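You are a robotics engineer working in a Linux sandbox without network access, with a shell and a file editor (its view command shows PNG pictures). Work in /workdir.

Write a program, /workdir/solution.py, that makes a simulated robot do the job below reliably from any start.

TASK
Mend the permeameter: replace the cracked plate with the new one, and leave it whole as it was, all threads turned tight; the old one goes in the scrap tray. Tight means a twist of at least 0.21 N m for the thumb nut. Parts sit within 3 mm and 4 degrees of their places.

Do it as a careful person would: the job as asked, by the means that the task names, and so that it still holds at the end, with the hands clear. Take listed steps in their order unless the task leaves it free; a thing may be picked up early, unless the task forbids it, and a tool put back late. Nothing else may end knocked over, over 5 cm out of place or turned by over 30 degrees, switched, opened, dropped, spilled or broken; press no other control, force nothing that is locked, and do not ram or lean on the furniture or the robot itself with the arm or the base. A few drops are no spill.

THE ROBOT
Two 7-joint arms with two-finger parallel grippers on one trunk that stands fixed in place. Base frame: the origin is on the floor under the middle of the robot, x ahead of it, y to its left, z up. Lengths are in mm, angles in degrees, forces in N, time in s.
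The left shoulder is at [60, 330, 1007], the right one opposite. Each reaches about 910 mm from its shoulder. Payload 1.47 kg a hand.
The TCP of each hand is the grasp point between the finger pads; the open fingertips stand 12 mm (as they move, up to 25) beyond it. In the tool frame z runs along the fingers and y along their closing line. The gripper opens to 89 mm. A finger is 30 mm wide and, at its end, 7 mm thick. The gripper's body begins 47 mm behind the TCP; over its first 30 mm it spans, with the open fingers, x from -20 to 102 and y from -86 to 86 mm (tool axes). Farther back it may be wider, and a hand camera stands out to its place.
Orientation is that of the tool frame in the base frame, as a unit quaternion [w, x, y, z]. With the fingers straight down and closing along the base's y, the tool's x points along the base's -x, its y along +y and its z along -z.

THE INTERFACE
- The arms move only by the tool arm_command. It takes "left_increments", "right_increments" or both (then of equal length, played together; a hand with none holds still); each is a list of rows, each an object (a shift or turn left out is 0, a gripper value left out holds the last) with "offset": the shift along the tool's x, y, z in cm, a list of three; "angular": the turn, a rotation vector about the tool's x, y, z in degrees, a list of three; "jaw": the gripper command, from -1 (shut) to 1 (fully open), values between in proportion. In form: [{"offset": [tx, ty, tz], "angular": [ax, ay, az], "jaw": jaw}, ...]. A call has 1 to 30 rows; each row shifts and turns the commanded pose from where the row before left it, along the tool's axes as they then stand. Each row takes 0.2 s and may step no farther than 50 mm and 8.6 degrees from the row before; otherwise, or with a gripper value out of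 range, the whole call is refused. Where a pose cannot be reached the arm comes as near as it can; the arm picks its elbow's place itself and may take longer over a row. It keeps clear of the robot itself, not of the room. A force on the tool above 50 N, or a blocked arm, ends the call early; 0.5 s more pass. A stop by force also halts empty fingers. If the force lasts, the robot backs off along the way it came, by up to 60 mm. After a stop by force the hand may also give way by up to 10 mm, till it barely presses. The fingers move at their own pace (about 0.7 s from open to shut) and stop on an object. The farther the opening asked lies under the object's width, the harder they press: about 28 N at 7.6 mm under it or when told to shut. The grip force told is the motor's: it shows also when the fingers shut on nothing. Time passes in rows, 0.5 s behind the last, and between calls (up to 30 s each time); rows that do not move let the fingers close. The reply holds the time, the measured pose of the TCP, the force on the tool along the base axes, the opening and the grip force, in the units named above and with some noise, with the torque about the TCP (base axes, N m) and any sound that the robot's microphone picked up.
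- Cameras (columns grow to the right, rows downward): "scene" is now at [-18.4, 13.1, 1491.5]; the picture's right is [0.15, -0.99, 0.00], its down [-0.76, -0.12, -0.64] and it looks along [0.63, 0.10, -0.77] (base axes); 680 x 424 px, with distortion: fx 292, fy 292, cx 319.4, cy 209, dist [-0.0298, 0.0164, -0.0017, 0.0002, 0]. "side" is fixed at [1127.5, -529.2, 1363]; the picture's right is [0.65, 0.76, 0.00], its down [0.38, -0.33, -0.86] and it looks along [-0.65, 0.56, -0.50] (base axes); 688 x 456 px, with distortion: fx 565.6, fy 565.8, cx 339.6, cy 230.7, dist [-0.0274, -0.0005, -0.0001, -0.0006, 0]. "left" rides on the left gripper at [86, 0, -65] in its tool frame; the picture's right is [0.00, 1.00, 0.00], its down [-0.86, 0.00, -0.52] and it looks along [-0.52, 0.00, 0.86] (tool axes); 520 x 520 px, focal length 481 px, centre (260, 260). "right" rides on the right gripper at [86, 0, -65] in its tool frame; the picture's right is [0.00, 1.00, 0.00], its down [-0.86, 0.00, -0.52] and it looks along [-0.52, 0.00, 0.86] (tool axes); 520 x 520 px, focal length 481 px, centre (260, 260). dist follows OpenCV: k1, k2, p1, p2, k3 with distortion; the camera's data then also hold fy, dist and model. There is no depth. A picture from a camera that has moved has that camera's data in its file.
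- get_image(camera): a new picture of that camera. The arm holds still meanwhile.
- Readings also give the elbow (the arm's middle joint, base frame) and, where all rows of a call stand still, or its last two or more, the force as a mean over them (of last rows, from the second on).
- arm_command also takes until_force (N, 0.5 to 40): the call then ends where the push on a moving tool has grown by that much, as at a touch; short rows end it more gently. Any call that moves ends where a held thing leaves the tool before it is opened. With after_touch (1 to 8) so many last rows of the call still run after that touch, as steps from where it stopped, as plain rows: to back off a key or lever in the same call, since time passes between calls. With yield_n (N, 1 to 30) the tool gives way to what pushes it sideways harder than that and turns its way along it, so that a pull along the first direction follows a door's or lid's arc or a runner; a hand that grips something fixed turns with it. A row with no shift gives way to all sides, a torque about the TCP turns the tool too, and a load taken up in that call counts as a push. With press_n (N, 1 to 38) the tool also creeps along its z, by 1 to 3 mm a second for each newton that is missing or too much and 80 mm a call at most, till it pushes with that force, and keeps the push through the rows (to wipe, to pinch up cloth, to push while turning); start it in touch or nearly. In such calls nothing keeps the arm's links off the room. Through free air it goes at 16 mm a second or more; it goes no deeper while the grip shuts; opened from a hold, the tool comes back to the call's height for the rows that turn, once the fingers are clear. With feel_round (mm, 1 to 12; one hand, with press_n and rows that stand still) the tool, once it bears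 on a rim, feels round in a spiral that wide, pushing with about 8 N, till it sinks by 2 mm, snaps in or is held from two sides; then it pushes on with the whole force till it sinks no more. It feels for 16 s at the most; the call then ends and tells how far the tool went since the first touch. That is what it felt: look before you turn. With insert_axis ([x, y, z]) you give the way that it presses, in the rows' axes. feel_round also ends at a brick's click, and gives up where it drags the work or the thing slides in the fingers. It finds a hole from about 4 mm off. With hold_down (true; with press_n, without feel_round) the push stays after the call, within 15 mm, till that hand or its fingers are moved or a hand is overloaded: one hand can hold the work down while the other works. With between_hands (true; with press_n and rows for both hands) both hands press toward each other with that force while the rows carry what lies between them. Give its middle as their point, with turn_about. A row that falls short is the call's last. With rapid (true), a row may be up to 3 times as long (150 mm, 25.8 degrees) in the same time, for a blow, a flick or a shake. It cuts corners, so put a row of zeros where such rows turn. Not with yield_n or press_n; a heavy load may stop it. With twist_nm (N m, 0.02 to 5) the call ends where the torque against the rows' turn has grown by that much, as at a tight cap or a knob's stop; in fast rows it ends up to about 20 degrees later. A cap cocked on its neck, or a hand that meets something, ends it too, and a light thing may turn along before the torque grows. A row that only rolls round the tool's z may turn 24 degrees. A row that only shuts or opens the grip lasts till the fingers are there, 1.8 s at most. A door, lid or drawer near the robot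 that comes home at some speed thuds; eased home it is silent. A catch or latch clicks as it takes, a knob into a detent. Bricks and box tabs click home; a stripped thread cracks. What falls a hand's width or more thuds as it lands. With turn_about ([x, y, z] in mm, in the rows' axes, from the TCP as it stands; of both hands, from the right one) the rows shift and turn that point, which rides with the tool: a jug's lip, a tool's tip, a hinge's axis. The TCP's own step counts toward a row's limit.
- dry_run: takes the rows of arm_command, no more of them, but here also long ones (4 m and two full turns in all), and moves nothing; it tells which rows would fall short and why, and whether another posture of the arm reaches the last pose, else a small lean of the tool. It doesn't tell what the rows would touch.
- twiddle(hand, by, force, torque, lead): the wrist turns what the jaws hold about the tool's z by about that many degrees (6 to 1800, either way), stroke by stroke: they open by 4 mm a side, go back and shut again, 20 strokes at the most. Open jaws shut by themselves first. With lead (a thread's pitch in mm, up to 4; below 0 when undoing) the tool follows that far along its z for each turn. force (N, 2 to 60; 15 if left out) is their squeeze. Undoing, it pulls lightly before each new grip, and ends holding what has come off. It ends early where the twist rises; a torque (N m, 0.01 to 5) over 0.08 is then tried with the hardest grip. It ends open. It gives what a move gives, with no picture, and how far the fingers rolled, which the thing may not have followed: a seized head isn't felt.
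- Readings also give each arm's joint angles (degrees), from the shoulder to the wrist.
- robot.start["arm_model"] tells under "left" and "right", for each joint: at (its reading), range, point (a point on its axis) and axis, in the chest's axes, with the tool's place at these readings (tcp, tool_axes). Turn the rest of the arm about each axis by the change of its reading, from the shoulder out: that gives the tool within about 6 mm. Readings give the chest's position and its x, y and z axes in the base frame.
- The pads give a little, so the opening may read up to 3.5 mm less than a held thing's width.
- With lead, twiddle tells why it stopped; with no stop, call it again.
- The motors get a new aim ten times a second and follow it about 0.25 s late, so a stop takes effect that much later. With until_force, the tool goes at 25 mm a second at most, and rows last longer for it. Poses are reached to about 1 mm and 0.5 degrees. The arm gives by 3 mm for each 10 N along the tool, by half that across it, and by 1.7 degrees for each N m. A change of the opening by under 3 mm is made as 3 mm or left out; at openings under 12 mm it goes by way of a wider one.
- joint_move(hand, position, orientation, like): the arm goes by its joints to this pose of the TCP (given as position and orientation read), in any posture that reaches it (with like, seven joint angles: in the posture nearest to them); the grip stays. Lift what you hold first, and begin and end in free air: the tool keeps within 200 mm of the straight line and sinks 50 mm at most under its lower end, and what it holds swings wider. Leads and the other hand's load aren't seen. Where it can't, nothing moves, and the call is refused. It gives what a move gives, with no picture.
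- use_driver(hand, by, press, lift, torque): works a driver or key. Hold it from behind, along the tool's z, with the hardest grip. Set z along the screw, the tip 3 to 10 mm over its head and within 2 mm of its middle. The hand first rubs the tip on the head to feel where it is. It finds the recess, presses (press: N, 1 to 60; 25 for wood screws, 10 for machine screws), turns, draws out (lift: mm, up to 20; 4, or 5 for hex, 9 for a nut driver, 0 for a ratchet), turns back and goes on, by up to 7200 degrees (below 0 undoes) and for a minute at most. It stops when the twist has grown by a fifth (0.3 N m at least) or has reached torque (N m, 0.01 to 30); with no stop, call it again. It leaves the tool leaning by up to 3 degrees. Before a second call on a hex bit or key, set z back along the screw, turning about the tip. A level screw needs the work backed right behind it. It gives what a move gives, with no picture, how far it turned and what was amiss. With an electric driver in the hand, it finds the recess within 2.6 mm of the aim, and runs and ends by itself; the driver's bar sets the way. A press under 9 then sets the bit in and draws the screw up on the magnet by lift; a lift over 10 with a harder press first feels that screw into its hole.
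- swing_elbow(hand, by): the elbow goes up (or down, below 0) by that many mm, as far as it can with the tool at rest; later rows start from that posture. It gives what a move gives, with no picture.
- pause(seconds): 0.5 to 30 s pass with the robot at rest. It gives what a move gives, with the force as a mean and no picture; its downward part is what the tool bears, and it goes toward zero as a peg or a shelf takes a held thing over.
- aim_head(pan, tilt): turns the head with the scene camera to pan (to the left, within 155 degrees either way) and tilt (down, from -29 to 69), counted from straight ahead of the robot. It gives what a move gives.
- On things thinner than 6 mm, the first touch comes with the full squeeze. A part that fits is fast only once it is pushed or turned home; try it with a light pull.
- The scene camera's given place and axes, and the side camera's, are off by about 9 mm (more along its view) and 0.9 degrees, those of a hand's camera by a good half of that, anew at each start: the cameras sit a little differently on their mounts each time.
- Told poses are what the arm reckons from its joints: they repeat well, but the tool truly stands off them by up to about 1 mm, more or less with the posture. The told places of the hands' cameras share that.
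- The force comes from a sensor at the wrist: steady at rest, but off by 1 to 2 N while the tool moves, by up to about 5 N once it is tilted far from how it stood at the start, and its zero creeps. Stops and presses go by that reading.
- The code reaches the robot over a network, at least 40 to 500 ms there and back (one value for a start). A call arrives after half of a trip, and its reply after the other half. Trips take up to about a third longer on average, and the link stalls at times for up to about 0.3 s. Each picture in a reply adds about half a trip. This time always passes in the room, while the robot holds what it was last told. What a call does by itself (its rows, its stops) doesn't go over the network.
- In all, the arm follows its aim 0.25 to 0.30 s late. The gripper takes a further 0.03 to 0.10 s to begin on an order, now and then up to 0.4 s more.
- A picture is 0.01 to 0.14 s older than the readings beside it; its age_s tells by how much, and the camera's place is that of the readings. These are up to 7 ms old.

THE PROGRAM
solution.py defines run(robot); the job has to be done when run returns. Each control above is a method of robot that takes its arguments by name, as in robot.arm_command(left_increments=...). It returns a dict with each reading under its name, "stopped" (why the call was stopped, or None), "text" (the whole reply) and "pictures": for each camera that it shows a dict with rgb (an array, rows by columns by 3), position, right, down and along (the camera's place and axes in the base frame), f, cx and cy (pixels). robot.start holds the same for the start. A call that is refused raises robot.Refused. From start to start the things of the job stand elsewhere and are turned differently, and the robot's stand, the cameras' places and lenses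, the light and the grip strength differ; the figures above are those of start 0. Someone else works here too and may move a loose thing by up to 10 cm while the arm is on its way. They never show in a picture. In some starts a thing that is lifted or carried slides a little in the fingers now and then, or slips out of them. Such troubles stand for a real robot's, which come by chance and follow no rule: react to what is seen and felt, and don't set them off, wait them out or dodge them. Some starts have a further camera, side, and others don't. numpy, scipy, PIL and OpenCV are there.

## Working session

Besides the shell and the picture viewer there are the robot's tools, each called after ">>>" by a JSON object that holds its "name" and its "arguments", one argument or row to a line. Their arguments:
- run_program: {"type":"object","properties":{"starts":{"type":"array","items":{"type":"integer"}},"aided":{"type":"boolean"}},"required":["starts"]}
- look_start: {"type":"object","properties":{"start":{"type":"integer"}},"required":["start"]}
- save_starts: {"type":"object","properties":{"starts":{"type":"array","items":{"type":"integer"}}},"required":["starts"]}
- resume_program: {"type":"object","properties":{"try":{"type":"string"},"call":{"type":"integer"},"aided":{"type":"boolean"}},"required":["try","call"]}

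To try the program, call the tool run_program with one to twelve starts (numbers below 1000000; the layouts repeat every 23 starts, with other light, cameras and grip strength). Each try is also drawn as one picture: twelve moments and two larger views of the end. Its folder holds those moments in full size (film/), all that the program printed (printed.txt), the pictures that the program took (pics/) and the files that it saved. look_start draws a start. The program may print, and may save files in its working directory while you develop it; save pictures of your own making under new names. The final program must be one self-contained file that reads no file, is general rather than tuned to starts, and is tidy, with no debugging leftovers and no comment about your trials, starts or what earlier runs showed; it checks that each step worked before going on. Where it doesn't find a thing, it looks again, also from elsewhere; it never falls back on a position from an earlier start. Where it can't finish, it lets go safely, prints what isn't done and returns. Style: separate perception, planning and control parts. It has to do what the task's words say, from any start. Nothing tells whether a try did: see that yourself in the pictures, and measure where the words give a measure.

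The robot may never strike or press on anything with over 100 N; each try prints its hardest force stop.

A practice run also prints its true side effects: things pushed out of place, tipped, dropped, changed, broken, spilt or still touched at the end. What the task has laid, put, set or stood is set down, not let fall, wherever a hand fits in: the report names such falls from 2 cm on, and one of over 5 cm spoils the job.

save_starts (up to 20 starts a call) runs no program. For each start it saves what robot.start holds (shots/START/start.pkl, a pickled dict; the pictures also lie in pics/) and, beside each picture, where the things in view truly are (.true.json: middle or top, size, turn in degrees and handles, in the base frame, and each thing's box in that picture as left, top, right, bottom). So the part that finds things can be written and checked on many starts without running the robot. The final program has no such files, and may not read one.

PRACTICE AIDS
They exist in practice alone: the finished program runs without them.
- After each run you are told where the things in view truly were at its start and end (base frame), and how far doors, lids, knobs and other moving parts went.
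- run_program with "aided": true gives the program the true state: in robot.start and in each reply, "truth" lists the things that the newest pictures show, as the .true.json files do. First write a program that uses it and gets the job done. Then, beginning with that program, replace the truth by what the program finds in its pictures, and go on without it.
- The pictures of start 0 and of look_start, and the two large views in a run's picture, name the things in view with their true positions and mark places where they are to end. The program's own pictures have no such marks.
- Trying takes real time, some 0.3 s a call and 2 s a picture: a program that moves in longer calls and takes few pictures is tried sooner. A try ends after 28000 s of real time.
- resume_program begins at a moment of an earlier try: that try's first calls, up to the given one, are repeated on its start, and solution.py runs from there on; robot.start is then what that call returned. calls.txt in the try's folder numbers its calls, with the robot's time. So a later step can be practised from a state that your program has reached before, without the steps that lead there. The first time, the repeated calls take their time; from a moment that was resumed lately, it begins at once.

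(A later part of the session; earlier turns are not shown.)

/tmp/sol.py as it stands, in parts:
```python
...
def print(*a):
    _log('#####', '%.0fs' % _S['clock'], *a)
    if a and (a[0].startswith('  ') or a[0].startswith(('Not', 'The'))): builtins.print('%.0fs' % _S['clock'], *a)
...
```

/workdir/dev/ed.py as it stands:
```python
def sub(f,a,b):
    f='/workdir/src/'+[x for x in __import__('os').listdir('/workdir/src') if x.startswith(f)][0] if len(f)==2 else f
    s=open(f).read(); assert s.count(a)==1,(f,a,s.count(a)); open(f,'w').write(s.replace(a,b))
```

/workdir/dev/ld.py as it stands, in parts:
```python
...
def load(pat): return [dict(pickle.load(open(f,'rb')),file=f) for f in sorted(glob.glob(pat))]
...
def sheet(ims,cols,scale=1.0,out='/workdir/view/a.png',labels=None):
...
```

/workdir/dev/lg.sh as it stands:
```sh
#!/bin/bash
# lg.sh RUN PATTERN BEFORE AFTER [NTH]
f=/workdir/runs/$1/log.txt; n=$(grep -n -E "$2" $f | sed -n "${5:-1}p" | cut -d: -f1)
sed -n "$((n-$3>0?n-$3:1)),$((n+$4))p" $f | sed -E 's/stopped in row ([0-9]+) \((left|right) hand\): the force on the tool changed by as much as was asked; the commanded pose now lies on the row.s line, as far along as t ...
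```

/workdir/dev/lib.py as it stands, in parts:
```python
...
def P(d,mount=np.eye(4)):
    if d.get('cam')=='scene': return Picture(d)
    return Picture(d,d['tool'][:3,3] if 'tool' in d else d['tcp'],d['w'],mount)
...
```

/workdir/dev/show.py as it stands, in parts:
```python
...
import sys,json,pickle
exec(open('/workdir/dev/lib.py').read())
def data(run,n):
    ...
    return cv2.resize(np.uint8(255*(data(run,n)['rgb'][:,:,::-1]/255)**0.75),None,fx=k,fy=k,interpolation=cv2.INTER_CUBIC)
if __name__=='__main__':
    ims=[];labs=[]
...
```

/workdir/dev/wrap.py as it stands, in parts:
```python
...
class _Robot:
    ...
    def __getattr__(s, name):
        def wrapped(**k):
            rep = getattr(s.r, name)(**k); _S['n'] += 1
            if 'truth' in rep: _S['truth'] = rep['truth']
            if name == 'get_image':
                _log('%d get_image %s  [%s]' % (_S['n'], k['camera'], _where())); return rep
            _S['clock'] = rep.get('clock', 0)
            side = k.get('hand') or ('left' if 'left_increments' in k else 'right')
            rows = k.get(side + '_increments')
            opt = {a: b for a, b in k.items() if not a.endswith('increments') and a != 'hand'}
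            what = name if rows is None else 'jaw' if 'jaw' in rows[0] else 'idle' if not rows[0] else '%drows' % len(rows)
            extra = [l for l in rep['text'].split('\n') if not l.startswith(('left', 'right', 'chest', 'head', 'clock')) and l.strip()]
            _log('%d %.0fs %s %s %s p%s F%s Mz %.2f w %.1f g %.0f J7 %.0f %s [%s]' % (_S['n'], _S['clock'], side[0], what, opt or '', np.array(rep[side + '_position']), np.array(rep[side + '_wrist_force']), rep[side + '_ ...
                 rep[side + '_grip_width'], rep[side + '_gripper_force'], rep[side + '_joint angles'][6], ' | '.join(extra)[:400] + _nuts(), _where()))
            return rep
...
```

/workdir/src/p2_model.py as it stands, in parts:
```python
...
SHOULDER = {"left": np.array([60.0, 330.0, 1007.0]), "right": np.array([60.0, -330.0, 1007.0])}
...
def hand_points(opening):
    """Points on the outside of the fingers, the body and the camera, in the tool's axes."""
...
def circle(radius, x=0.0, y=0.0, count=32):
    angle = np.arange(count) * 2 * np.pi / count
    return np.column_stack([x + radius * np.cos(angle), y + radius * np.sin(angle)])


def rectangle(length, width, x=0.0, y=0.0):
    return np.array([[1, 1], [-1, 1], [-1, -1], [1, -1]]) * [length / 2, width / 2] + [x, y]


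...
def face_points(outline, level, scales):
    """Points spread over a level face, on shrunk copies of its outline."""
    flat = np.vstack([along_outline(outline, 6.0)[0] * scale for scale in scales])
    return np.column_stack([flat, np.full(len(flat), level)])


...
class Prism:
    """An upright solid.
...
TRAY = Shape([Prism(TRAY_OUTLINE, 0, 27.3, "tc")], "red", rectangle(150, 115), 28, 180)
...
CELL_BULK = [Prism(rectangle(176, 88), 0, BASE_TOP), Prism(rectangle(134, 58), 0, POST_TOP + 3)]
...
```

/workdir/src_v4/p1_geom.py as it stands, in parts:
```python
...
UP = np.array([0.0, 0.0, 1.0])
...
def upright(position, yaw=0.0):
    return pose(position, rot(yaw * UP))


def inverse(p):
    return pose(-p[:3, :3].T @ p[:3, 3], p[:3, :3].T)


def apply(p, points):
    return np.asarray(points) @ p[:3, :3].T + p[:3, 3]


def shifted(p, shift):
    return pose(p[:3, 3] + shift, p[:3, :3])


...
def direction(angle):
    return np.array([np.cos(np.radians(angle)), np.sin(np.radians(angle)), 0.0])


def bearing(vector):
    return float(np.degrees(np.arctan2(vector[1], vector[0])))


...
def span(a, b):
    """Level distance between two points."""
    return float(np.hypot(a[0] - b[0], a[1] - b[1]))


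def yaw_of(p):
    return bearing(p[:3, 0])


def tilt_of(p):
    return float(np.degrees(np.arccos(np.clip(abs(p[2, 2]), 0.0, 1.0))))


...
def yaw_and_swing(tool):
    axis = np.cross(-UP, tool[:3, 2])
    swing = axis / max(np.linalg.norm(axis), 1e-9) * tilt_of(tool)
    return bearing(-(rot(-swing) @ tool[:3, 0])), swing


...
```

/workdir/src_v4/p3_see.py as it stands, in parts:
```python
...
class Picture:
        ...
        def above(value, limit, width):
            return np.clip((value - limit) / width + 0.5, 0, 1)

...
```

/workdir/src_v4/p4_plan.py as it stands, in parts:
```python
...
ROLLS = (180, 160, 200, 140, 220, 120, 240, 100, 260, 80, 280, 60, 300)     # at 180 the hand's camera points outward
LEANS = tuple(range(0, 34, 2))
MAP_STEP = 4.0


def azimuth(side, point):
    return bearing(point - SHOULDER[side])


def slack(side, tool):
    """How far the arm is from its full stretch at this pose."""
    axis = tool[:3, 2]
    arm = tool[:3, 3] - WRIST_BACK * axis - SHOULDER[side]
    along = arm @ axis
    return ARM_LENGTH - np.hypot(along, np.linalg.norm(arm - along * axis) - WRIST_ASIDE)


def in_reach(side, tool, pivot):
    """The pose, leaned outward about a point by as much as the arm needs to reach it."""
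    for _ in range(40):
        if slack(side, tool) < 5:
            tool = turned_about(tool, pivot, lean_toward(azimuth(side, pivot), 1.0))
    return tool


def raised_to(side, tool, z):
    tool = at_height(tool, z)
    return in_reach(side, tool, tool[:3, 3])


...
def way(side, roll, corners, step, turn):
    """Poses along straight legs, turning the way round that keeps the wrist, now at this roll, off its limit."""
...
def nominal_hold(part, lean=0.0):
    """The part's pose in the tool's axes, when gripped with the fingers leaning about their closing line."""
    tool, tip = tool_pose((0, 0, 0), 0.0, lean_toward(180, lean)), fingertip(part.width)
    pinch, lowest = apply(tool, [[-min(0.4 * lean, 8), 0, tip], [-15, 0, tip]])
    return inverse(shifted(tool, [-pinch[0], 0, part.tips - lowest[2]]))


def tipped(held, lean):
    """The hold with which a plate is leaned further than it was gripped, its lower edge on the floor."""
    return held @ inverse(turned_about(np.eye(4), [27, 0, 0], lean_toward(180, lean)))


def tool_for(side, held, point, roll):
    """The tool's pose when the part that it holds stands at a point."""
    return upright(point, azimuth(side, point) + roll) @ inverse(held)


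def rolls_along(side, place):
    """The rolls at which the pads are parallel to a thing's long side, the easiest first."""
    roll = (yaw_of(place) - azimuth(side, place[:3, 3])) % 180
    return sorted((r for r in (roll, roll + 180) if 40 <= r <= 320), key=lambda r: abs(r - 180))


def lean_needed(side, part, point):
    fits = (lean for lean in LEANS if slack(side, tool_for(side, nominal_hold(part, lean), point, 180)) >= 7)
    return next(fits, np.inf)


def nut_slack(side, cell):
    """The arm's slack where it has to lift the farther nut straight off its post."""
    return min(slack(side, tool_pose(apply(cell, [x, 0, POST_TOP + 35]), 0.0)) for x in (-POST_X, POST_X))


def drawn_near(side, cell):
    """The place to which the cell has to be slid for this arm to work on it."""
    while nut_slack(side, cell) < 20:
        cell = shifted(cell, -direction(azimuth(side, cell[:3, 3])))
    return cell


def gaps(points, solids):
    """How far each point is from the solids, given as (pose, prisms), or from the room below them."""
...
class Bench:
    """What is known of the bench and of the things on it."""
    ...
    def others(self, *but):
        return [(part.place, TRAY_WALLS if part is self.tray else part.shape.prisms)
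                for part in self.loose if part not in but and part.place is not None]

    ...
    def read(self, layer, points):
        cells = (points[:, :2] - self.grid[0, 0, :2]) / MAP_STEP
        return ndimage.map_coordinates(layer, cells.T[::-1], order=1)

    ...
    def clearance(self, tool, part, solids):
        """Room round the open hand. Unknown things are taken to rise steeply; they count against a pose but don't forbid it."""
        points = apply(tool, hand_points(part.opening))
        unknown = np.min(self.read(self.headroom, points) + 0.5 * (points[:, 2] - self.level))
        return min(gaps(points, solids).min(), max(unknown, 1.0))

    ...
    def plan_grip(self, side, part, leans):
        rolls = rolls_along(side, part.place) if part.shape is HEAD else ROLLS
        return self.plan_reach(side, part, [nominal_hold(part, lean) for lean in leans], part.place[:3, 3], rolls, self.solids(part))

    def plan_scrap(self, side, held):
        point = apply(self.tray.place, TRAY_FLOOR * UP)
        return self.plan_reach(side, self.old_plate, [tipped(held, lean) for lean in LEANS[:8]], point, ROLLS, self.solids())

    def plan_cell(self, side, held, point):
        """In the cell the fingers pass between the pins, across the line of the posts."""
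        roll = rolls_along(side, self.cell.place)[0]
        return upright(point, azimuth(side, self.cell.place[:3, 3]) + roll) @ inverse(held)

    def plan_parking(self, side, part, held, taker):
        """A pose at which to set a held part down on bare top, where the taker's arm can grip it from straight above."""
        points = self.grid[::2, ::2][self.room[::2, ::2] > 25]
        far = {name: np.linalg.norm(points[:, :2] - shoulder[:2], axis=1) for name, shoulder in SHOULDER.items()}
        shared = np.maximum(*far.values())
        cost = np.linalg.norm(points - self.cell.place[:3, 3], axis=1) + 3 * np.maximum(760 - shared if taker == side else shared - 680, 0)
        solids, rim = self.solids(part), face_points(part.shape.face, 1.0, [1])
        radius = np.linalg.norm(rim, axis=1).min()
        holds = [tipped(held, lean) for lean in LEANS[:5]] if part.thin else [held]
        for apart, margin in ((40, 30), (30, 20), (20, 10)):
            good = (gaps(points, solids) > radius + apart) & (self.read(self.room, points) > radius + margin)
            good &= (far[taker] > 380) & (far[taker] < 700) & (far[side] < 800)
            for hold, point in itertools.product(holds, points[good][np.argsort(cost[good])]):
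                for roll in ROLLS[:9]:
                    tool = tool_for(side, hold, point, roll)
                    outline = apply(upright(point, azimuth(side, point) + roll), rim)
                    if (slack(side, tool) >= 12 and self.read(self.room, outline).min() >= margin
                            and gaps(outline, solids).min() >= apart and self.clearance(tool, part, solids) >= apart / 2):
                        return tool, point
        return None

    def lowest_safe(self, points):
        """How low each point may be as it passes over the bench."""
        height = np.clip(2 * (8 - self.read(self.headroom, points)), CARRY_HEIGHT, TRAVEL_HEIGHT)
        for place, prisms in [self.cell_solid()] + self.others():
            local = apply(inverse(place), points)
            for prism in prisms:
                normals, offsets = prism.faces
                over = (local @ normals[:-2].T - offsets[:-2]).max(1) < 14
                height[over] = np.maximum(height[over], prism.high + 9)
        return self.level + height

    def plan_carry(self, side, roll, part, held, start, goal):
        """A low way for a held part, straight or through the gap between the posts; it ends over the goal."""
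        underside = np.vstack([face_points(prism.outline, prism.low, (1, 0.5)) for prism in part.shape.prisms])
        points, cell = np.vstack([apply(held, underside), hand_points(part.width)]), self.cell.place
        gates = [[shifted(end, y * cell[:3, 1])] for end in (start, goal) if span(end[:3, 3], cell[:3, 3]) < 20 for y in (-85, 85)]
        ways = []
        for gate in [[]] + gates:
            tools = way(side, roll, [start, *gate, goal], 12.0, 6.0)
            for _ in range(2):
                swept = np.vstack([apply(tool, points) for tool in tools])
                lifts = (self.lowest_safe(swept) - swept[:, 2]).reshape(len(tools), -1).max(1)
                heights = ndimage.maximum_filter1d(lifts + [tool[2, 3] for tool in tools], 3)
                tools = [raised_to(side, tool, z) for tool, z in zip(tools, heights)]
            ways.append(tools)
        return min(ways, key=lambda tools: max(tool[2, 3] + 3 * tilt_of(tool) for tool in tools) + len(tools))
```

```bash
cd /workdir && for r in 016_start2 017_start1 017_start8 019_start14 019_start15 019_start16 019_start22; do for k in 1 2; do if [ $(grep -c "slipped out" runs/$r/log.txt) -ge $k ]; then echo "== $r $k"; W=200 dev/lg.sh $r "slipped out" 9 0 $k | grep -v jaw; W=200 dev/lg.sh $r "slipped out" 0 40 $k | grep -m2 -E "find(_on_cell)? #"; fi; done; done
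```

```text
== 016_start2 1
88 480s l 4rows u10.0 p[634.2 39.4 882.3] F[ 0.1 -0.6 -0.5] Mz 0.01 w 32.1 g 28 J7 158 [feel<take_out<take_off]
89 482s l 2rows p[634.6 39.3 912.1] F[ 0.3 -0.8 -0.2] Mz 0.00 w 32.1 g 28 J7 158 [move<rise<take_out<take_off]
 find_in_hand #91: thumb nut at [634.6 38.4 882.3] yaw -40.8 tilt 0.7 sup 0.58/104 pur 1.00 ERR [-0.4 -1.6] z 0.3 held [-0.6 -0.1 29.3] change [-0.6 -0.1 1. ]
92 487s l 14rows p[611.8 240.2 911.4] F[ 0.4 -0.9 0. ] Mz 0.01 w 32.1 g 28 J7 38 [move<hover<set_down<park]
93 488s l 5rows p[611.8 240.6 824.4] F[ 0.3 -0.8 -0.1] Mz 0.01 w 15.6 g 0 J7 37 heard: thud | stopped in row 5 (left hand): the held thing left the tool [move<set_down<park<take_off]
##### 490s the thumb nut slipped out of the fingers
 find #98: thumb nut at [609.8 239.6 739.8] yaw -174.1 tilt 0.0 sup 0.97/70 pur 1.00 ERR [-0.2 -1.4] z -0.2 
 find_on_cell #102: cell head at [635.1 88.6 810.8] yaw 88.8 tilt 0.0 sup 0.97/264 pur 0.98 ERR [-0.9 -1.4] z -0.2 yaw -0.2 
== 016_start2 2
 find_in_hand #335: new plate NONE 
 find_cell #335: cell at [635.5 88.2 739.8] yaw 88.8 tilt 0.0 sup 0.83/214 pur 1.00 ERR [-0.7 -2.4] z -0.2 yaw -0.2 
##### 874s the new plate sits askew in the fingers
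 find_in_hand #337: new plate NONE 
338 878s l 13rows p[631.4 164.1 911. ] F[ 0. -0.6 -0.3] Mz 0.00 w 38.7 g 0 J7 -46 stopped in row 4 (left hand): the held thing left the tool [move<hover<set_down<park]
##### 879s the new plate slipped out of the fingers
 find_on_cell #342: new plate NONE 
 find #345: new plate NONE 
== 017_start1 1
 find #325: thumb nut at [ 582. -160.6 739. ] yaw -148.0 tilt 0.0 sup 0.94/79 pur 1.00 ERR [ 0. -0.6] z -1.0 
326 1022s r 14rows u5.0 p[ 582.3 -161.3 767.4] F[ 0.1 -0.1 -0.2] Mz 0.00 w 44.8 g 0 J7 1 [feel<approach<grasp<pick]
328 1024s r 4rows p[ 582. -161.2 779.7] F[ 0.1 -0.3 -0.5] Mz -0.02 w 31.9 g 28 J7 1 [move<pick<fetch<put_on]
329 1026s r 7rows p[ 581.8 -160.9 911.1] F[ 0. -0.3 -0.7] Mz -0.01 w 31.9 g 28 J7 0 [move<rise<pick<fetch]
330 1027s r 9rows p[ 629.7 -112.8 911. ] F[ 0.4 -0.4 -0.1] Mz -0.01 w 16.0 g 0 J7 31 heard: thud | stopped in row 4 (right hand): the held thing left the tool [move<hover<over_seat<insert]
##### 1029s the thumb nut slipped out of the fingers
 find_on_cell #334: thumb nut NONE 
 find #337: thumb nut at [613.5 -76. 739. ] yaw -167.9 tilt 0.0 sup 0.99/72 pur 1.00 ERR [ 0.5 -0. ] z -1.0 
== 017_start8 1
 find_cell #106: cell at [630.6 101.2 739.2] yaw 100.1 tilt 0.0 sup 0.94/247 pur 0.98 ERR [ 0.4 -0.3] z -0.8 yaw 0.1 
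 find_on_cell #106: cell head at [630.5 100.8 810.2] yaw 100.0 tilt 0.0 sup 0.96/253 pur 0.97 ERR [ 0.5 -0.2] z -0.8 yaw -0.0 
107 510s l 16rows u5.0 p[629.9 101.4 846.2] F[ 0.4 -0.4 0.6] Mz 0.02 w 43.6 g 0 J7 -54 [feel<approach<grasp<take_out]
109 514s l 22rows u10.0 p[629.7 101.3 868.4] F[ 0.2 -0.3 0.5] Mz 0.00 w 16.8 g 0 J7 -54 stopped in row 12 (left hand): the held thing left the tool [feel<take_out<take_off]
110 516s l 3rows p[629.9 101.2 911.2] F[ 0.8 -0.4 0.4] Mz 0.00 w 16.8 g 0 J7 -54 [move<rise<take_out<take_off]
##### 517s the head slipped out of the fingers
 find_on_cell #114: cell head at [631.2 101. 810.2] yaw 99.6 tilt 0.0 sup 0.95/253 pur 0.97 ERR [ 0.2 -0. ] z -0.8 yaw -0.4 
 find_on_cell #118: cell head at [631.2 101. 810.2] yaw 99.6 tilt 0.0 sup 0.96/253 pur 0.97 ERR [ 0.2 -0. ] z -0.8 yaw -0.4 
== 017_start8 2
266 795s l idle {'press_n': 8, 'feel_round': 3} p[629.2 99.7 788.3] F[-2.5 3.2 8.4] Mz -0.04 w 52.8 g 28 J7 -50 the left tool went since the first touch: [-1.7, -1.3, -0.2] [insert<put_on]
267 796s l 10rows u3.5 p[629.5 100.1 788.3] F[0.7 0. 0.5] Mz 0.01 w 52.8 g 28 J7 -51 TOUCH 4 [feel<insert<put_on]
##### 796s the new plate does not go down into its seat
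268 798s l 7rows p[629.3 100.8 911.1] F[ 0.6 -0.1 0. ] Mz -0.02 w 52.8 g 28 J7 -52 [move<rise<recover]
 find_in_hand #270: new plate at [629.6 100.2 885.5] yaw 102.4 tilt 0.0 sup 0.91/115 pur 1.00 ERR [-0.4 -0.8] z 0.5 held [ 0.5 0.3 25.8] change [ 0.1 -0. 3.5]
271 801s l 11rows p[592.7 238.2 911.3] F[0.2 0.2 0.5] Mz 0.01 w 38.8 g 0 J7 -25 stopped in row 6 (left hand): the held thing left the tool [move<hover<set_down<park]
##### 802s the new plate slipped out of the fingers
 find #275: new plate NONE 
 find #278: new plate NONE 
== 019_start14 1
 find_cell #121: cell at [627.8 206.8 739.6] yaw 55.3 tilt 0.0 sup 0.98/277 pur 1.00 ERR [-0.3 0.1] z -0.4 yaw 0.3 
 find_on_cell #121: brass soil ring at [627.5 206.5 770.6] yaw 55.3 tilt 0.0 sup 0.95/161 pur 1.00 ERR [0.5 0.5] z -0.4 
122 552s l 26rows u5.0 p[626.6 207.6 811. ] F[0.8 0.3 0. ] Mz 0.00 w 66.3 g 0 J7 66 [feel<approach<grasp<take_out]
124 556s l 12rows u10.0 p[627.6 206.8 834.5] F[-2.2 2.3 5.9] Mz -0.01 w 46.4 g 6 J7 66 [feel<take_out<take_off]
##### 557s the soil ring slipped out of the fingers
 find_on_cell #131: brass soil ring at [628.9 205.8 770.6] yaw 55.3 tilt 0.0 sup 0.94/159 pur 1.00 ERR [-0.1 0.8] z -0.4 
 find_on_cell #135: brass soil ring at [628.7 205.6 770.6] yaw 55.3 tilt 0.0 sup 0.94/160 pur 1.00 ERR [-0.3 0.6] z -0.4 
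== 019_start15 1
 find #309: cell head at [584.1 408.3 739.5] yaw -131.6 tilt 0.0 sup 0.95/275 pur 0.97 ERR [0.1 0.3] z -0.5 yaw 0.4 
310 866s l 14rows u5.0 p[584.7 408.1 777.1] F[0.6 0.1 0.4] Mz 0.02 w 45.2 g 0 J7 46 [feel<approach<grasp<pick]
312 868s l 4rows p[584.4 408.2 788.7] F[ 0.5 0.2 -1.8] Mz 0.01 w 32.0 g 28 J7 46 [follow<move<pick<fetch]
 find_in_hand #314: cell head at [584.1 407.6 751.7] yaw -131.4 tilt 0.1 sup 0.93/235 pur 0.99 ERR [0.1 0.6] z -0.3 yaw 0.6 held [-0.7 0.1 37.5] change [-0.7 0.1 -0.2]
315 873s l 30rows p[590.3 280.7 811.4] F[ 0.2 -0.1 -0.2] Mz 0.02 w 17.2 g 0 J7 74 stopped in row 14 (left hand): the held thing left the tool [follow<carry<insert<put_on]
##### 874s the head slipped out of the fingers
 find_on_cell #321: cell head NONE 
 find #324: cell head NONE 
== 019_start16 1
137 574s l 1rows p[655.1 127. 783.8] F[-0.2 0.1 0.3] Mz 0.00 w 67.2 g 0 J7 -47 [follow<move<grasp<take_out]
139 578s l 16rows u10.0 p[655.3 127.3 814.6] F[-0.4 -0.2 -0.2] Mz 0.00 w 54.0 g 28 J7 -47 [feel<take_out<scrap]
 find_in_hand #141: cracked plate at [655.2 127. 792. ] yaw 109.5 tilt 0.0 sup 0.83/130 pur 0.77 ERR [-0.8 0. ] z -0.0 held [ 0.4 0.1 22.3] change [ 0.4 0.1 -0.8]
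142 584s l 17rows p[552.8 63.3 794.6] F[-0.1 0.3 -0.1] Mz 0.00 w 54.0 g 0 J7 -70 [follow<carry<park<scrap]
##### 585s the cracked plate slipped out of the fingers
 find_on_cell #148: cracked plate NONE 
 find #151: cracked plate at [548.5 64.4 738.4] yaw 71.8 tilt 0.0 sup 1.00/32 pur 1.00 ERR [-0.5 0.4] z -1.6 
== 019_start22 1
57 258s l twiddle {'by': -900.0, 'force': 25, 'torque': 0.8, 'lead': -1.25} p[690.4 211.9 875.4] F[-0.3 -0.1 0. ] Mz 0.00 w 31.9 g 28 J7 162 fingers rolled: -540.0 | strokes: 4 | stopped: it has come 
59 261s l 6rows u10.0 p[690.6 211.6 887.5] F[-0.3 0.2 -0.2] Mz 0.00 w 31.9 g 28 J7 162 [feel<take_out<take_off]
 find_in_hand #61: thumb nut at [690.9 211.9 856.2] yaw -18.4 tilt 0.0 sup 0.47/76 pur 1.00 ERR [0.9 0.9] z -0.8 held [-0.4 0.5 30.5] change [-0.4 0.5 2.2]
62 269s l 30rows p[678.8 294. 811.8] F[-0.3 0.3 -0.1] Mz 0.00 w 31.9 g 11 J7 11 [follow<carry<park<take_off]
63 270s l 5rows p[679.3 296.4 812. ] F[-0.2 -0.2 0. ] Mz 0.00 w 16.0 g 0 J7 6 stopped in row 1 (left hand): the held thing left the tool [follow<carry<park<take_off]
##### 271s the thumb nut slipped out of the fingers
 find #68: thumb nut at [679.8 294. 739.4] yaw -161.1 tilt 0.0 sup 1.00/62 pur 1.00 ERR [0.8 2. ] z -0.6 
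 find_on_cell #72: thumb nut at [727. 118.7 832.9] yaw 98.9 tilt 0.0 sup 0.87/77 pur 0.83 ERR [-0. 0.7] z -0.1 
```

```bash
cd /workdir && python - <<'EOF'
exec(open('/workdir/dev/ed.py').read())
# ---- planning
sub('p4','''MAP_STEP = 4.0
''','''DETOURS = (0, 45, -45, 90, -90, 140, -140)
NEAREST_REACH = 380.0       # from the shoulder
MAP_STEP = 4.0
''')
sub('p4','''def rolls_along(side, place):''','''def tool_over(side, part, held, point, yaw):
    """As `tool_for`, but by the hand's yaw; at the arm's full stretch, hand and part lean a little."""
    return in_reach(side, upright(point, yaw) @ inverse(held), point + (part.tips + 6) * UP)


def rolls_along(side, place):''')
sub('p4','''    while nut_slack(side, cell) < 20:''','''    while nut_slack(side, cell) < LEAST_SLACK + 12:''')
sub('p4','''NEAREST_REACH = 380.0       # from the shoulder
''','''NEAREST_REACH = 380.0       # from the shoulder
LEAST_SLACK = -16.0         # as much as leaning the hand makes up for at a nut
''')
sub('p4','''    def plan_cell(self, side, held, point):
        """In the cell the fingers pass between the pins, across the line of the posts."""
        roll = rolls_along(side, self.cell.place)[0]
        return upright(point, azimuth(side, self.cell.place[:3, 3]) + roll) @ inverse(held)
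''','''    def plan_cell(self, side, part, point, held=None):
        """In the cell the fingers pass between the pins, across the line of the posts."""
        yaw = azimuth(side, self.cell.place[:3, 3]) + rolls_along(side, self.cell.place)[0]
        return tool_over(side, part, nominal_hold(part) if held is None else held, point, yaw)
''')
s=open('src/p4_plan.py').read()
i=s.index('    def plan_carry(')
s=s[:i]+'''    def hazard(self, side, part, points):
        """Which of the points are over other things or off the bare top, where a part that slipped would not land flat."""
        points = points * [1, 1, 0] + self.level * UP
        off_top = (self.read(self.room, points) < 4) & (gaps(points, [(self.cell.place, CELL_BULK)]) > 60)
        cramped = np.linalg.norm(points[:, :2] - SHOULDER[side][:2], axis=1) < NEAREST_REACH - 70
        return 1.0 * (gaps(points, self.others(part)) < 12) + 0.5 * off_top + 5.0 * cramped

    def plan_carry(self, side, roll, part, held, start, goal):
        """A low way for a held part, round other things and, if that is lower, between the posts; it ends over the goal."""
        underside = apply(held, np.vstack([face_points(prism.outline, prism.low, (1, 0.5)) for prism in part.shape.prisms]))
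        points, cell = np.vstack([underside, hand_points(part.width)]), self.cell.place
        gates = [[shifted(end, y * cell[:3, 1]) if span(end[:3, 3], cell[:3, 3]) < 20 else end for end in (start, goal)] for y in (0, -85, 85)]
        best, least = None, np.inf
        for (first, last), detour in itertools.product(gates, DETOURS):
            tools = way(side, roll, [start, first, last, goal], 12.0, 6.0)
            line = (last - first)[:3, 3] * [1, 1, 0]
            shares = np.clip([(tool - first)[:3, 3] @ line / (line @ line + 1) for tool in tools], 0, 1)
            tools = [shifted(tool, detour * np.sin(np.pi * share) * direction(bearing(line) + 90)) for tool, share in zip(tools, shares)]
            for _ in range(2):
                swept = np.vstack([apply(tool, points) for tool in tools])
                lifts = (self.lowest_safe(swept) - swept[:, 2]).reshape(len(tools), -1).max(1)
                heights = ndimage.maximum_filter1d(lifts + [tool[2, 3] for tool in tools], 3)
                tools = [raised_to(side, tool, z) for tool, z in zip(tools, heights)]
            cost = sum((span(a[:3, 3], b[:3, 3]) + 1) * (1 + 8 * self.hazard(side, part, apply(b, underside)).max()
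                                                         + ((b @ held)[2, 3] - self.level) / 15 + tilt_of(b @ held) / 3)
                       for a, b in zip(tools, tools[1:]))
            if cost < least:
                best, least = tools, cost
        return best
'''
open('src/p4_plan.py','w').write(s)
sub('p4',"good &= (far[taker] > 380)","good &= (far[taker] > NEAREST_REACH)")
EOF
cat > dev/simplan.py <<'EOF'
exec(open('/workdir/dev/lib.py').read())
import pickle,time
from multiprocessing import Pool
runs={}
for r in sorted(glob.glob('/workdir/runs/01[89]_*')+glob.glob('/workdir/runs/020_*')):
    if os.path.exists(r+'/map.pkl'): runs[int(r.split('start')[1])%23]=r
def sim(k):
    b=Bench();b.grid,b.room,b.headroom,b.cell.place,pl=pickle.load(open(runs[k]+'/map.pkl','rb'));b.level=b.cell.place[2,3]
    for p,q in zip(b.loose,pl): p.place=q
    side=max(SHOULDER,key=lambda s:nut_slack(s,b.cell.place));other=[s for s in SHOULDER if s!=side][0]
    S=0.6;c=b.cell.place[:3,3]
    px=lambda P:np.int32(np.column_stack([260-(P[:,1]-c[1]*.5)*S,200-(P[:,0]-c[0])*S])*16)
    yy,xx=np.mgrid[:400,:520];W=np.column_stack([c[0]+(200-yy.ravel())/S,c[1]*.5+(260-xx.ravel())/S,xx.ravel()*0])
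    im=np.full((400,520,3),90,np.uint8);im[(b.read(b.room,W)>2).reshape(400,520)]=200;im[(b.read(b.headroom,W)<0).reshape(400,520)]=(60,60,130)
    def poly(place,o,col,th=1): cv2.polylines(im,[px(apply(place,np.column_stack([o,0*o[:,0]])))],True,col,th,cv2.LINE_AA,4)
    poly(b.cell.place,rectangle(132,88),(0,0,0),2);poly(b.tray.place,TRAY.face,(0,0,255),2);poly(b.new_plate.place,circle(27),(255,255,255),2)
    out=[];t0=time.time()
    def carry(s,part,held,a,g,col):
        roll=(yaw_and_swing(a)[0]-azimuth(s,a[:3,3]))%360
        tools=b.plan_carry(s,roll,part,held,a,g);P=np.array([(t@held)[:3,3] for t in tools])
        cv2.polylines(im,[px(P)],False,col,1,cv2.LINE_AA,4)
        und=face_points(part.shape.face,0,(1,.5));d=np.r_[0,np.linalg.norm(np.diff(P[:,:2],axis=0),axis=1)]
        oth=[(p.place,p.shape.prisms) for p in b.loose if p is not part and (p is not b.tray or span(P[-1],p.place[:3,3])>30)]
        over=np.array([gaps(apply(t@held,und)*[1,1,0]+b.level*UP,oth).min()<3 for t in tools])
        out.append('%s %d/%d/%d'%(part.name[:4],d.sum(),d[over].sum(),d[P[:,2]>b.level+50].sum()))
    cols={'thumb nut':(0,0,0),'head':(255,60,0),'soil ring':(0,130,190),'cracked plate':(0,60,130),'new plate':(255,255,255)}
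    def cellpose(part): return b.plan_cell(side,part,apply(b.cell.place,[part.seat[0],0,part.entry+9]))
    def park(s,part,held,a,taker):
        pl=b.plan_parking(s,part,held,taker)
        if pl is None: out.append(part.name+' NOROOM');return
        carry(s,part,held,a,pl[0],cols[part.name]);q=pl[0]@held;part.place=upright([*q[:2,3],b.level],yaw_of(q));b.loose.append(part);poly(part.place,part.shape.face,cols[part.name],2)
    def hand_for(part,point): return min(SHOULDER,key=lambda s:(lean_needed(s,part,point)+10*(s!=side),span(point,SHOULDER[s])))
    for part in (*b.nuts,b.head,b.ring):
        b.stack.remove(part);park(side,part,nominal_hold(part),cellpose(part),side)
    p=b.old_plate;b.stack.remove(p);h=hand_for(p,b.tray.place[:3,3]);lean=lean_needed(h,p,b.tray.place[:3,3]);held,a=nominal_hold(p),cellpose(p)
    if h!=side or lean>12:
        park(side,p,held,a,h);held,a=b.plan_grip(h,p,[x for x in LEANS if x>=min(lean,32)]);b.loose.remove(p)
    carry(h,p,held,a,b.plan_scrap(h,held)[1],cols[p.name])
    p=b.new_plate
    if b.plan_grip(side,p,[0]) is None:
        h=hand_for(p,p.place[:3,3]);held,a=b.plan_grip(h,p,LEANS);b.loose.remove(p);park(h,p,held,a,side)
    for p in (b.new_plate,b.ring,b.head,*b.nuts):
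        g=b.plan_grip(side,p,[0])
        if g is None: out.append(p.name+' NOGRIP');b.loose.remove(p);continue
        b.loose.remove(p);carry(side,p,g[0],g[1],cellpose(p),cols[p.name]);b.stack.append(p)
    return im,'%d %.0fs '%(k,time.time()-t0)+' '.join(out)
if __name__=='__main__':
    ks=[int(a) for a in sys.argv[1:]] or sorted(runs)
    with Pool() as P_: R=P_.map(sim,ks)
    for r in R: print(r[1])
    sheet([r[0] for r in R[:12]],4,labels=[str(k) for k in ks])
EOF
OMP_NUM_THREADS=1 python dev/simplan.py 0 1 2 3 4 5 6 7 8 9 11 15
```

```text
0 18s thum 112/0/80 thum 270/0/81 head 338/0/72 soil 125/0/73 crac 136/0/84 crac 371/71/0 new  473/68/0 new  512/0/121 soil 125/0/83 head 338/0/84 thum 112/0/88 thum 270/0/92
1 15s thum 199/0/80 thum 194/0/88 head 360/214/101 soil 136/0/63 crac 283/0/129 new  258/105/93 soil 136/0/74 head 374/125/83 thum 199/0/90 thum 168/0/84
2 14s thum 109/0/78 thum 280/0/95 head 233/84/116 soil 299/0/63 crac 230/0/92 crac 138/0/0 new  193/0/137 soil 299/0/74 head 233/84/127 thum 109/0/86 thum 280/0/107
3 13s thum 122/0/81 thum 122/0/81 head 158/0/130 soil 155/0/88 crac 357/0/126 new  211/0/0 new  168/0/123 soil 155/0/99 head 158/0/139 thum 122/0/89 thum 122/0/89
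4 16s thum 111/0/79 thum 311/0/77 head 267/55/72 soil 296/0/101 crac 118/0/75 crac 358/0/0 new  222/0/140 new  112/0/85 soil 296/0/113 head 267/54/84 thum 111/0/87 thum 262/0/115
5 15s thum 126/0/84 thum 156/0/110 head 203/91/81 soil 275/0/102 crac 186/0/83 crac 333/0/0 new  225/0/0 new  186/0/93 soil 275/0/114 head 203/91/91 thum 126/0/92 thum 184/0/87
6 13s thum 114/0/81 thum 117/0/75 head 181/0/110 soil 160/0/96 crac 563/68/74 crac 243/0/0 new  212/0/111 soil 160/0/107 head 181/0/120 thum 114/0/89 thum 117/0/83
7 14s thum 127/0/84 thum 156/0/110 head 199/0/115 soil 188/77/66 crac 218/0/91 crac 196/0/0 new  296/0/0 new  259/0/60 soil 188/77/77 head 199/0/125 thum 127/0/93 thum 184/0/87
8 16s thum 114/0/68 thum 276/0/106 head 184/51/102 soil 397/0/85 crac 249/0/79 crac 200/0/0 new  464/0/183 new  298/0/101 soil 397/0/105 head 184/51/112 thum 114/0/81 thum 276/0/117
9 14s thum 110/0/79 thum 201/0/81 head 164/0/115 soil 211/0/122 crac 258/0/74 new  267/60/0 new  244/104/198 soil 211/81/88 head 164/0/125 thum 110/0/79 thum 201/0/100
11 14s thum 125/0/86 thum 159/0/112 head 192/80/70 soil 272/0/101 crac 148/0/95 crac 357/0/131 new  161/0/86 soil 272/0/113 head 192/80/80 thum 125/0/91 thum 186/0/88
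15 17s thum 121/0/67 thum 165/0/116 head 218/83/104 soil 396/0/98 crac 136/0/79 crac 391/0/0 new  258/0/94 new  122/0/81 soil 396/0/108 head 218/83/114 thum 121/0/89 thum 192/0/91
```

View /workdir/view/a.png

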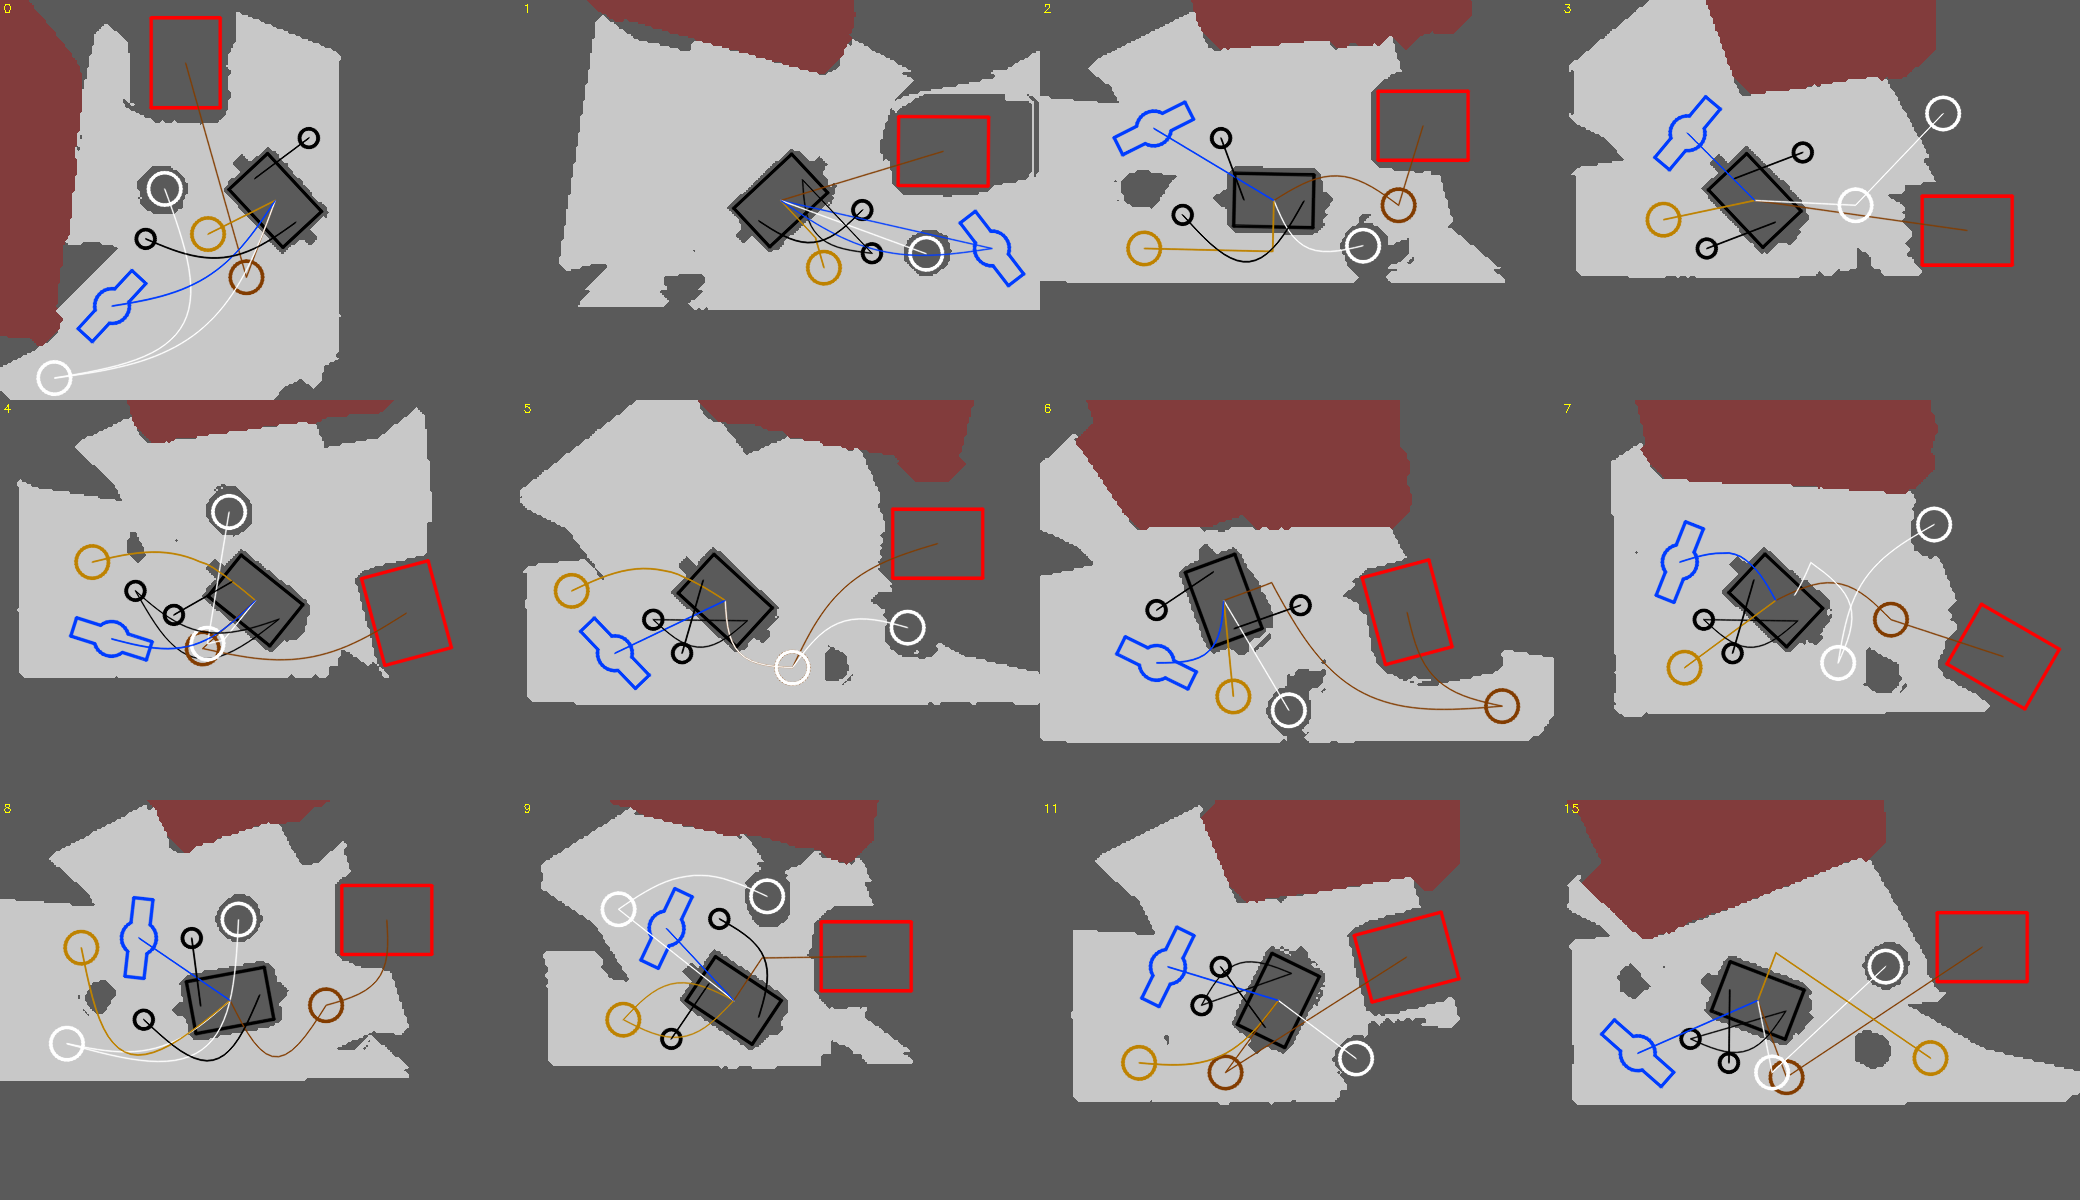

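```bash
cd /workdir && python - <<'EOF'
exec(open('/workdir/dev/ed.py').read())
s=open('src/p4_plan.py').read()
i=s.index('    def plan_parking(');j=s.index('    def lowest_safe(')
s=s[:i]+'''    def lane(self, point, shape):
        """The strip of bench that a part passes over between the cell and a point."""
        line, width = point - self.cell.place[:3, 3], 2 * np.linalg.norm(shape.face, axis=1).max()
        return upright(point - line / 2, bearing(line)), [Prism(rectangle(np.linalg.norm(line), width), 0, 1)]

    def plan_parking(self, side, part, held, taker):
        """A pose at which to set a held part down, if possible out of the way of the parts that leave the cell after it."""
        spots, lanes = [], []
        for later in self.stack:
            if later is self.old_plate:
                lanes += [self.lane(other.place[:3, 3], later.shape) for other in (self.tray, self.new_plate)]
            elif not later.thin and (plan := self.free_place(side, later, nominal_hold(later), side, spots, lanes)):
                spots.append((plan[0] @ nominal_hold(later), later.shape.prisms))
                lanes.append(self.lane(plan[1], later.shape))
        plans = (self.free_place(side, part, held, taker, *kept) for kept in ((spots, lanes), (spots, []), ([], [])))
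        return next(filter(None, plans), None)

    def free_place(self, side, part, held, taker, spots, lanes):
        """The tool's pose and the point for a part on bare top, where the taker's arm can grip it from straight above.

        Places that both arms reach are kept for handing the plates over.
        """
        points, cell = self.grid[::2, ::2][self.room[::2, ::2] > 25], self.cell.place[:3, 3]
        far = {name: np.linalg.norm(points[:, :2] - shoulder[:2], axis=1) for name, shoulder in SHOULDER.items()}
        solids, rim = self.solids(part) + spots, face_points(part.shape.face, 1.0, [1])
        radius, size = np.linalg.norm(rim, axis=1).min(), np.linalg.norm(rim, axis=1).max()
        cost = np.linalg.norm(points - cell, axis=1)
        if part is self.new_plate:
            cost += np.linalg.norm(points - part.place[:3, 3], axis=1)
        else:
            shared = np.maximum(*far.values())
            cost += np.maximum(760 - shared if taker == side else 3 * (shared - 680), 0)
        cost += 40 * sum(gaps(cell + share * (points - cell), self.others(part)) < size + 8 for share in np.arange(0.2, 1, 0.15))
        holds = [tipped(held, lean) for lean in LEANS[:5]] if part.thin else [held]
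        for apart, margin in ((40, 30), (30, 20), (20, 10)):
            good = (gaps(points, solids) > radius + apart) & (self.read(self.room, points) > radius + margin)
            good &= (far[taker] > NEAREST_REACH) & (far[taker] < 700) & (far[side] < 800) & (gaps(points, lanes) > radius + 8)
            for hold, point in itertools.product(holds, points[good][np.argsort(cost[good])]):
                for roll in ROLLS[:9]:
                    tool = tool_for(side, hold, point, roll)
                    outline = apply(upright(point, azimuth(side, point) + roll), rim)
                    if (slack(side, tool) >= 12 and self.read(self.room, outline).min() >= margin and gaps(outline, lanes).min() >= 8
                            and gaps(outline, solids).min() >= apart and self.clearance(tool, part, solids) >= apart / 2):
                        return tool, point
        return None

'''+s[j:]
open('src/p4_plan.py','w').write(s)
EOF
OMP_NUM_THREADS=1 python dev/simplan.py 0 1 2 3 4 5 6 7 8 9 11 15 10 12 13 14 16 17 18 19 20 21 22
```

```text
0 14s thum 191/0/81 thum 109/0/62 head 153/0/86 soil 148/0/63 crac 214/79/101 crac 424/117/94 new  358/0/0 new  217/57/91 soil 148/0/74 head 153/0/96 thum 191/0/90 thum 109/0/70
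1 16s thum 103/0/59 thum 204/0/81 head 516/65/74 soil 125/0/63 crac 283/0/129 new  258/0/93 soil 125/0/74 head 395/44/84 thum 103/0/75 thum 204/0/91
2 15s thum 267/0/84 thum 316/0/130 head 214/0/92 soil 245/0/63 crac 230/0/92 crac 138/0/0 new  193/0/137 soil 245/0/74 head 214/0/102 thum 267/0/95 thum 316/0/141
3 14s thum 182/0/57 thum 137/0/85 head 158/0/130 soil 121/0/71 crac 357/0/126 new  170/0/0 new  175/0/98 soil 121/0/81 head 158/0/139 thum 153/0/90 thum 137/0/94
4 18s thum 290/0/86 thum 352/0/84 head 259/0/85 soil 176/0/66 crac 109/0/74 crac 337/0/0 new  228/0/171 new  102/0/85 soil 176/0/77 head 259/0/96 thum 290/0/96 thum 352/0/96
5 15s thum 276/0/138 thum 264/0/83 head 153/0/76 soil 135/0/63 crac 234/0/88 crac 221/0/0 new  268/0/0 new  153/0/109 soil 135/0/74 head 153/0/86 thum 276/0/117 thum 264/0/94
6 14s thum 213/0/91 thum 150/0/48 head 184/0/74 soil 118/0/64 crac 563/92/74 crac 243/0/0 new  212/0/111 soil 120/0/74 head 184/0/85 thum 213/0/101 thum 150/0/58
7 15s thum 212/0/80 thum 114/0/54 head 194/0/72 soil 118/0/64 crac 218/0/91 crac 196/0/0 new  181/0/0 new  204/0/102 soil 118/0/75 head 194/0/82 thum 212/0/90 thum 114/0/70
8 15s thum 163/0/57 thum 276/0/106 head 219/0/104 soil 131/0/78 crac 249/0/79 crac 200/0/0 new  198/0/0 new  249/0/94 soil 131/0/87 head 219/0/115 thum 190/0/80 thum 276/0/117
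9 16s thum 195/0/58 thum 276/0/94 head 164/0/115 soil 174/0/70 crac 258/0/74 new  444/113/160 new  334/0/93 soil 174/0/81 head 164/0/125 thum 195/0/68 thum 276/0/105
11 14s thum 223/0/48 thum 233/0/101 head 208/0/83 soil 111/0/62 crac 115/0/74 crac 145/0/0 new  161/0/86 soil 111/0/81 head 208/0/93 thum 223/0/91 thum 233/0/152
15 16s thum 227/0/109 thum 104/0/59 head 222/0/84 soil 122/0/71 crac 312/0/144 crac 229/0/0 new  166/0/0 new  396/0/75 soil 122/0/81 head 222/0/95 thum 205/0/153 thum 104/0/64
10 15s thum 348/0/99 thum 103/0/80 head 179/0/130 soil 185/0/65 crac 310/0/103 new  99/0/0 new  187/0/135 soil 185/0/81 head 179/0/142 thum 348/0/112 thum 103/0/89
12 14s thum 178/0/74 thum 257/0/139 head 214/0/112 soil 124/0/72 crac 152/0/98 crac 353/0/0 new  93/0/0 new  165/0/85 soil 124/0/82 head 214/0/122 thum 178/0/89 thum 275/0/105
13 15s thum 134/0/98 thum 276/0/93 head 241/0/94 soil 130/0/73 crac 175/0/131 crac 371/0/54 new  300/0/65 soil 130/0/82 head 241/0/104 thum 134/0/107 thum 276/0/106
14 14s thum 158/0/56 thum 275/0/95 head 132/0/88 soil 113/0/70 crac 281/0/100 new  335/0/0 new  274/0/113 soil 113/0/78 head 132/0/97 thum 186/0/88 thum 275/0/106
16 16s thum 283/0/82 thum 238/0/103 head 120/0/77 soil 185/0/76 crac 267/140/122 crac 207/0/0 new  504/0/0 new  420/0/85 soil 185/0/92 head 120/0/85 thum 283/0/96 thum 238/0/103
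17 15s thum 177/0/79 thum 227/0/113 head 234/0/95 soil 138/0/63 crac 404/0/138 crac 210/0/0 new  193/0/147 soil 138/0/74 head 234/0/106 thum 177/0/88 thum 227/0/124
18 15s thum 195/0/78 thum 119/0/76 head 200/0/120 soil 164/0/87 crac 244/0/139 crac 144/0/0 new  361/0/116 soil 164/0/98 head 200/0/130 thum 195/0/87 thum 119/0/85
19 15s thum 186/0/79 thum 231/0/110 head 131/0/87 soil 157/0/121 crac 258/91/74 crac 290/0/0 new  117/0/0 new  269/92/100 soil 157/0/112 head 131/0/96 thum 186/0/88 thum 231/0/120
20 15s thum 241/0/83 thum 297/0/94 head 177/0/78 soil 120/0/63 crac 300/0/121 crac 249/0/0 new  261/0/107 soil 120/0/74 head 177/0/88 thum 241/0/94 thum 297/0/105
21 14s thum 121/0/80 thum 276/0/106 head 200/0/84 soil 115/0/67 crac 151/0/97 crac 258/0/0 new  307/0/106 soil 115/0/83 head 200/0/94 thum 121/0/88 thum 276/0/106
22 14s thum 187/0/88 thum 200/0/140 head 258/0/60 soil 153/0/63 crac 358/0/74 new  193/0/84 soil 153/0/74 head 258/0/69 thum 211/0/70 thum 225/0/123
```

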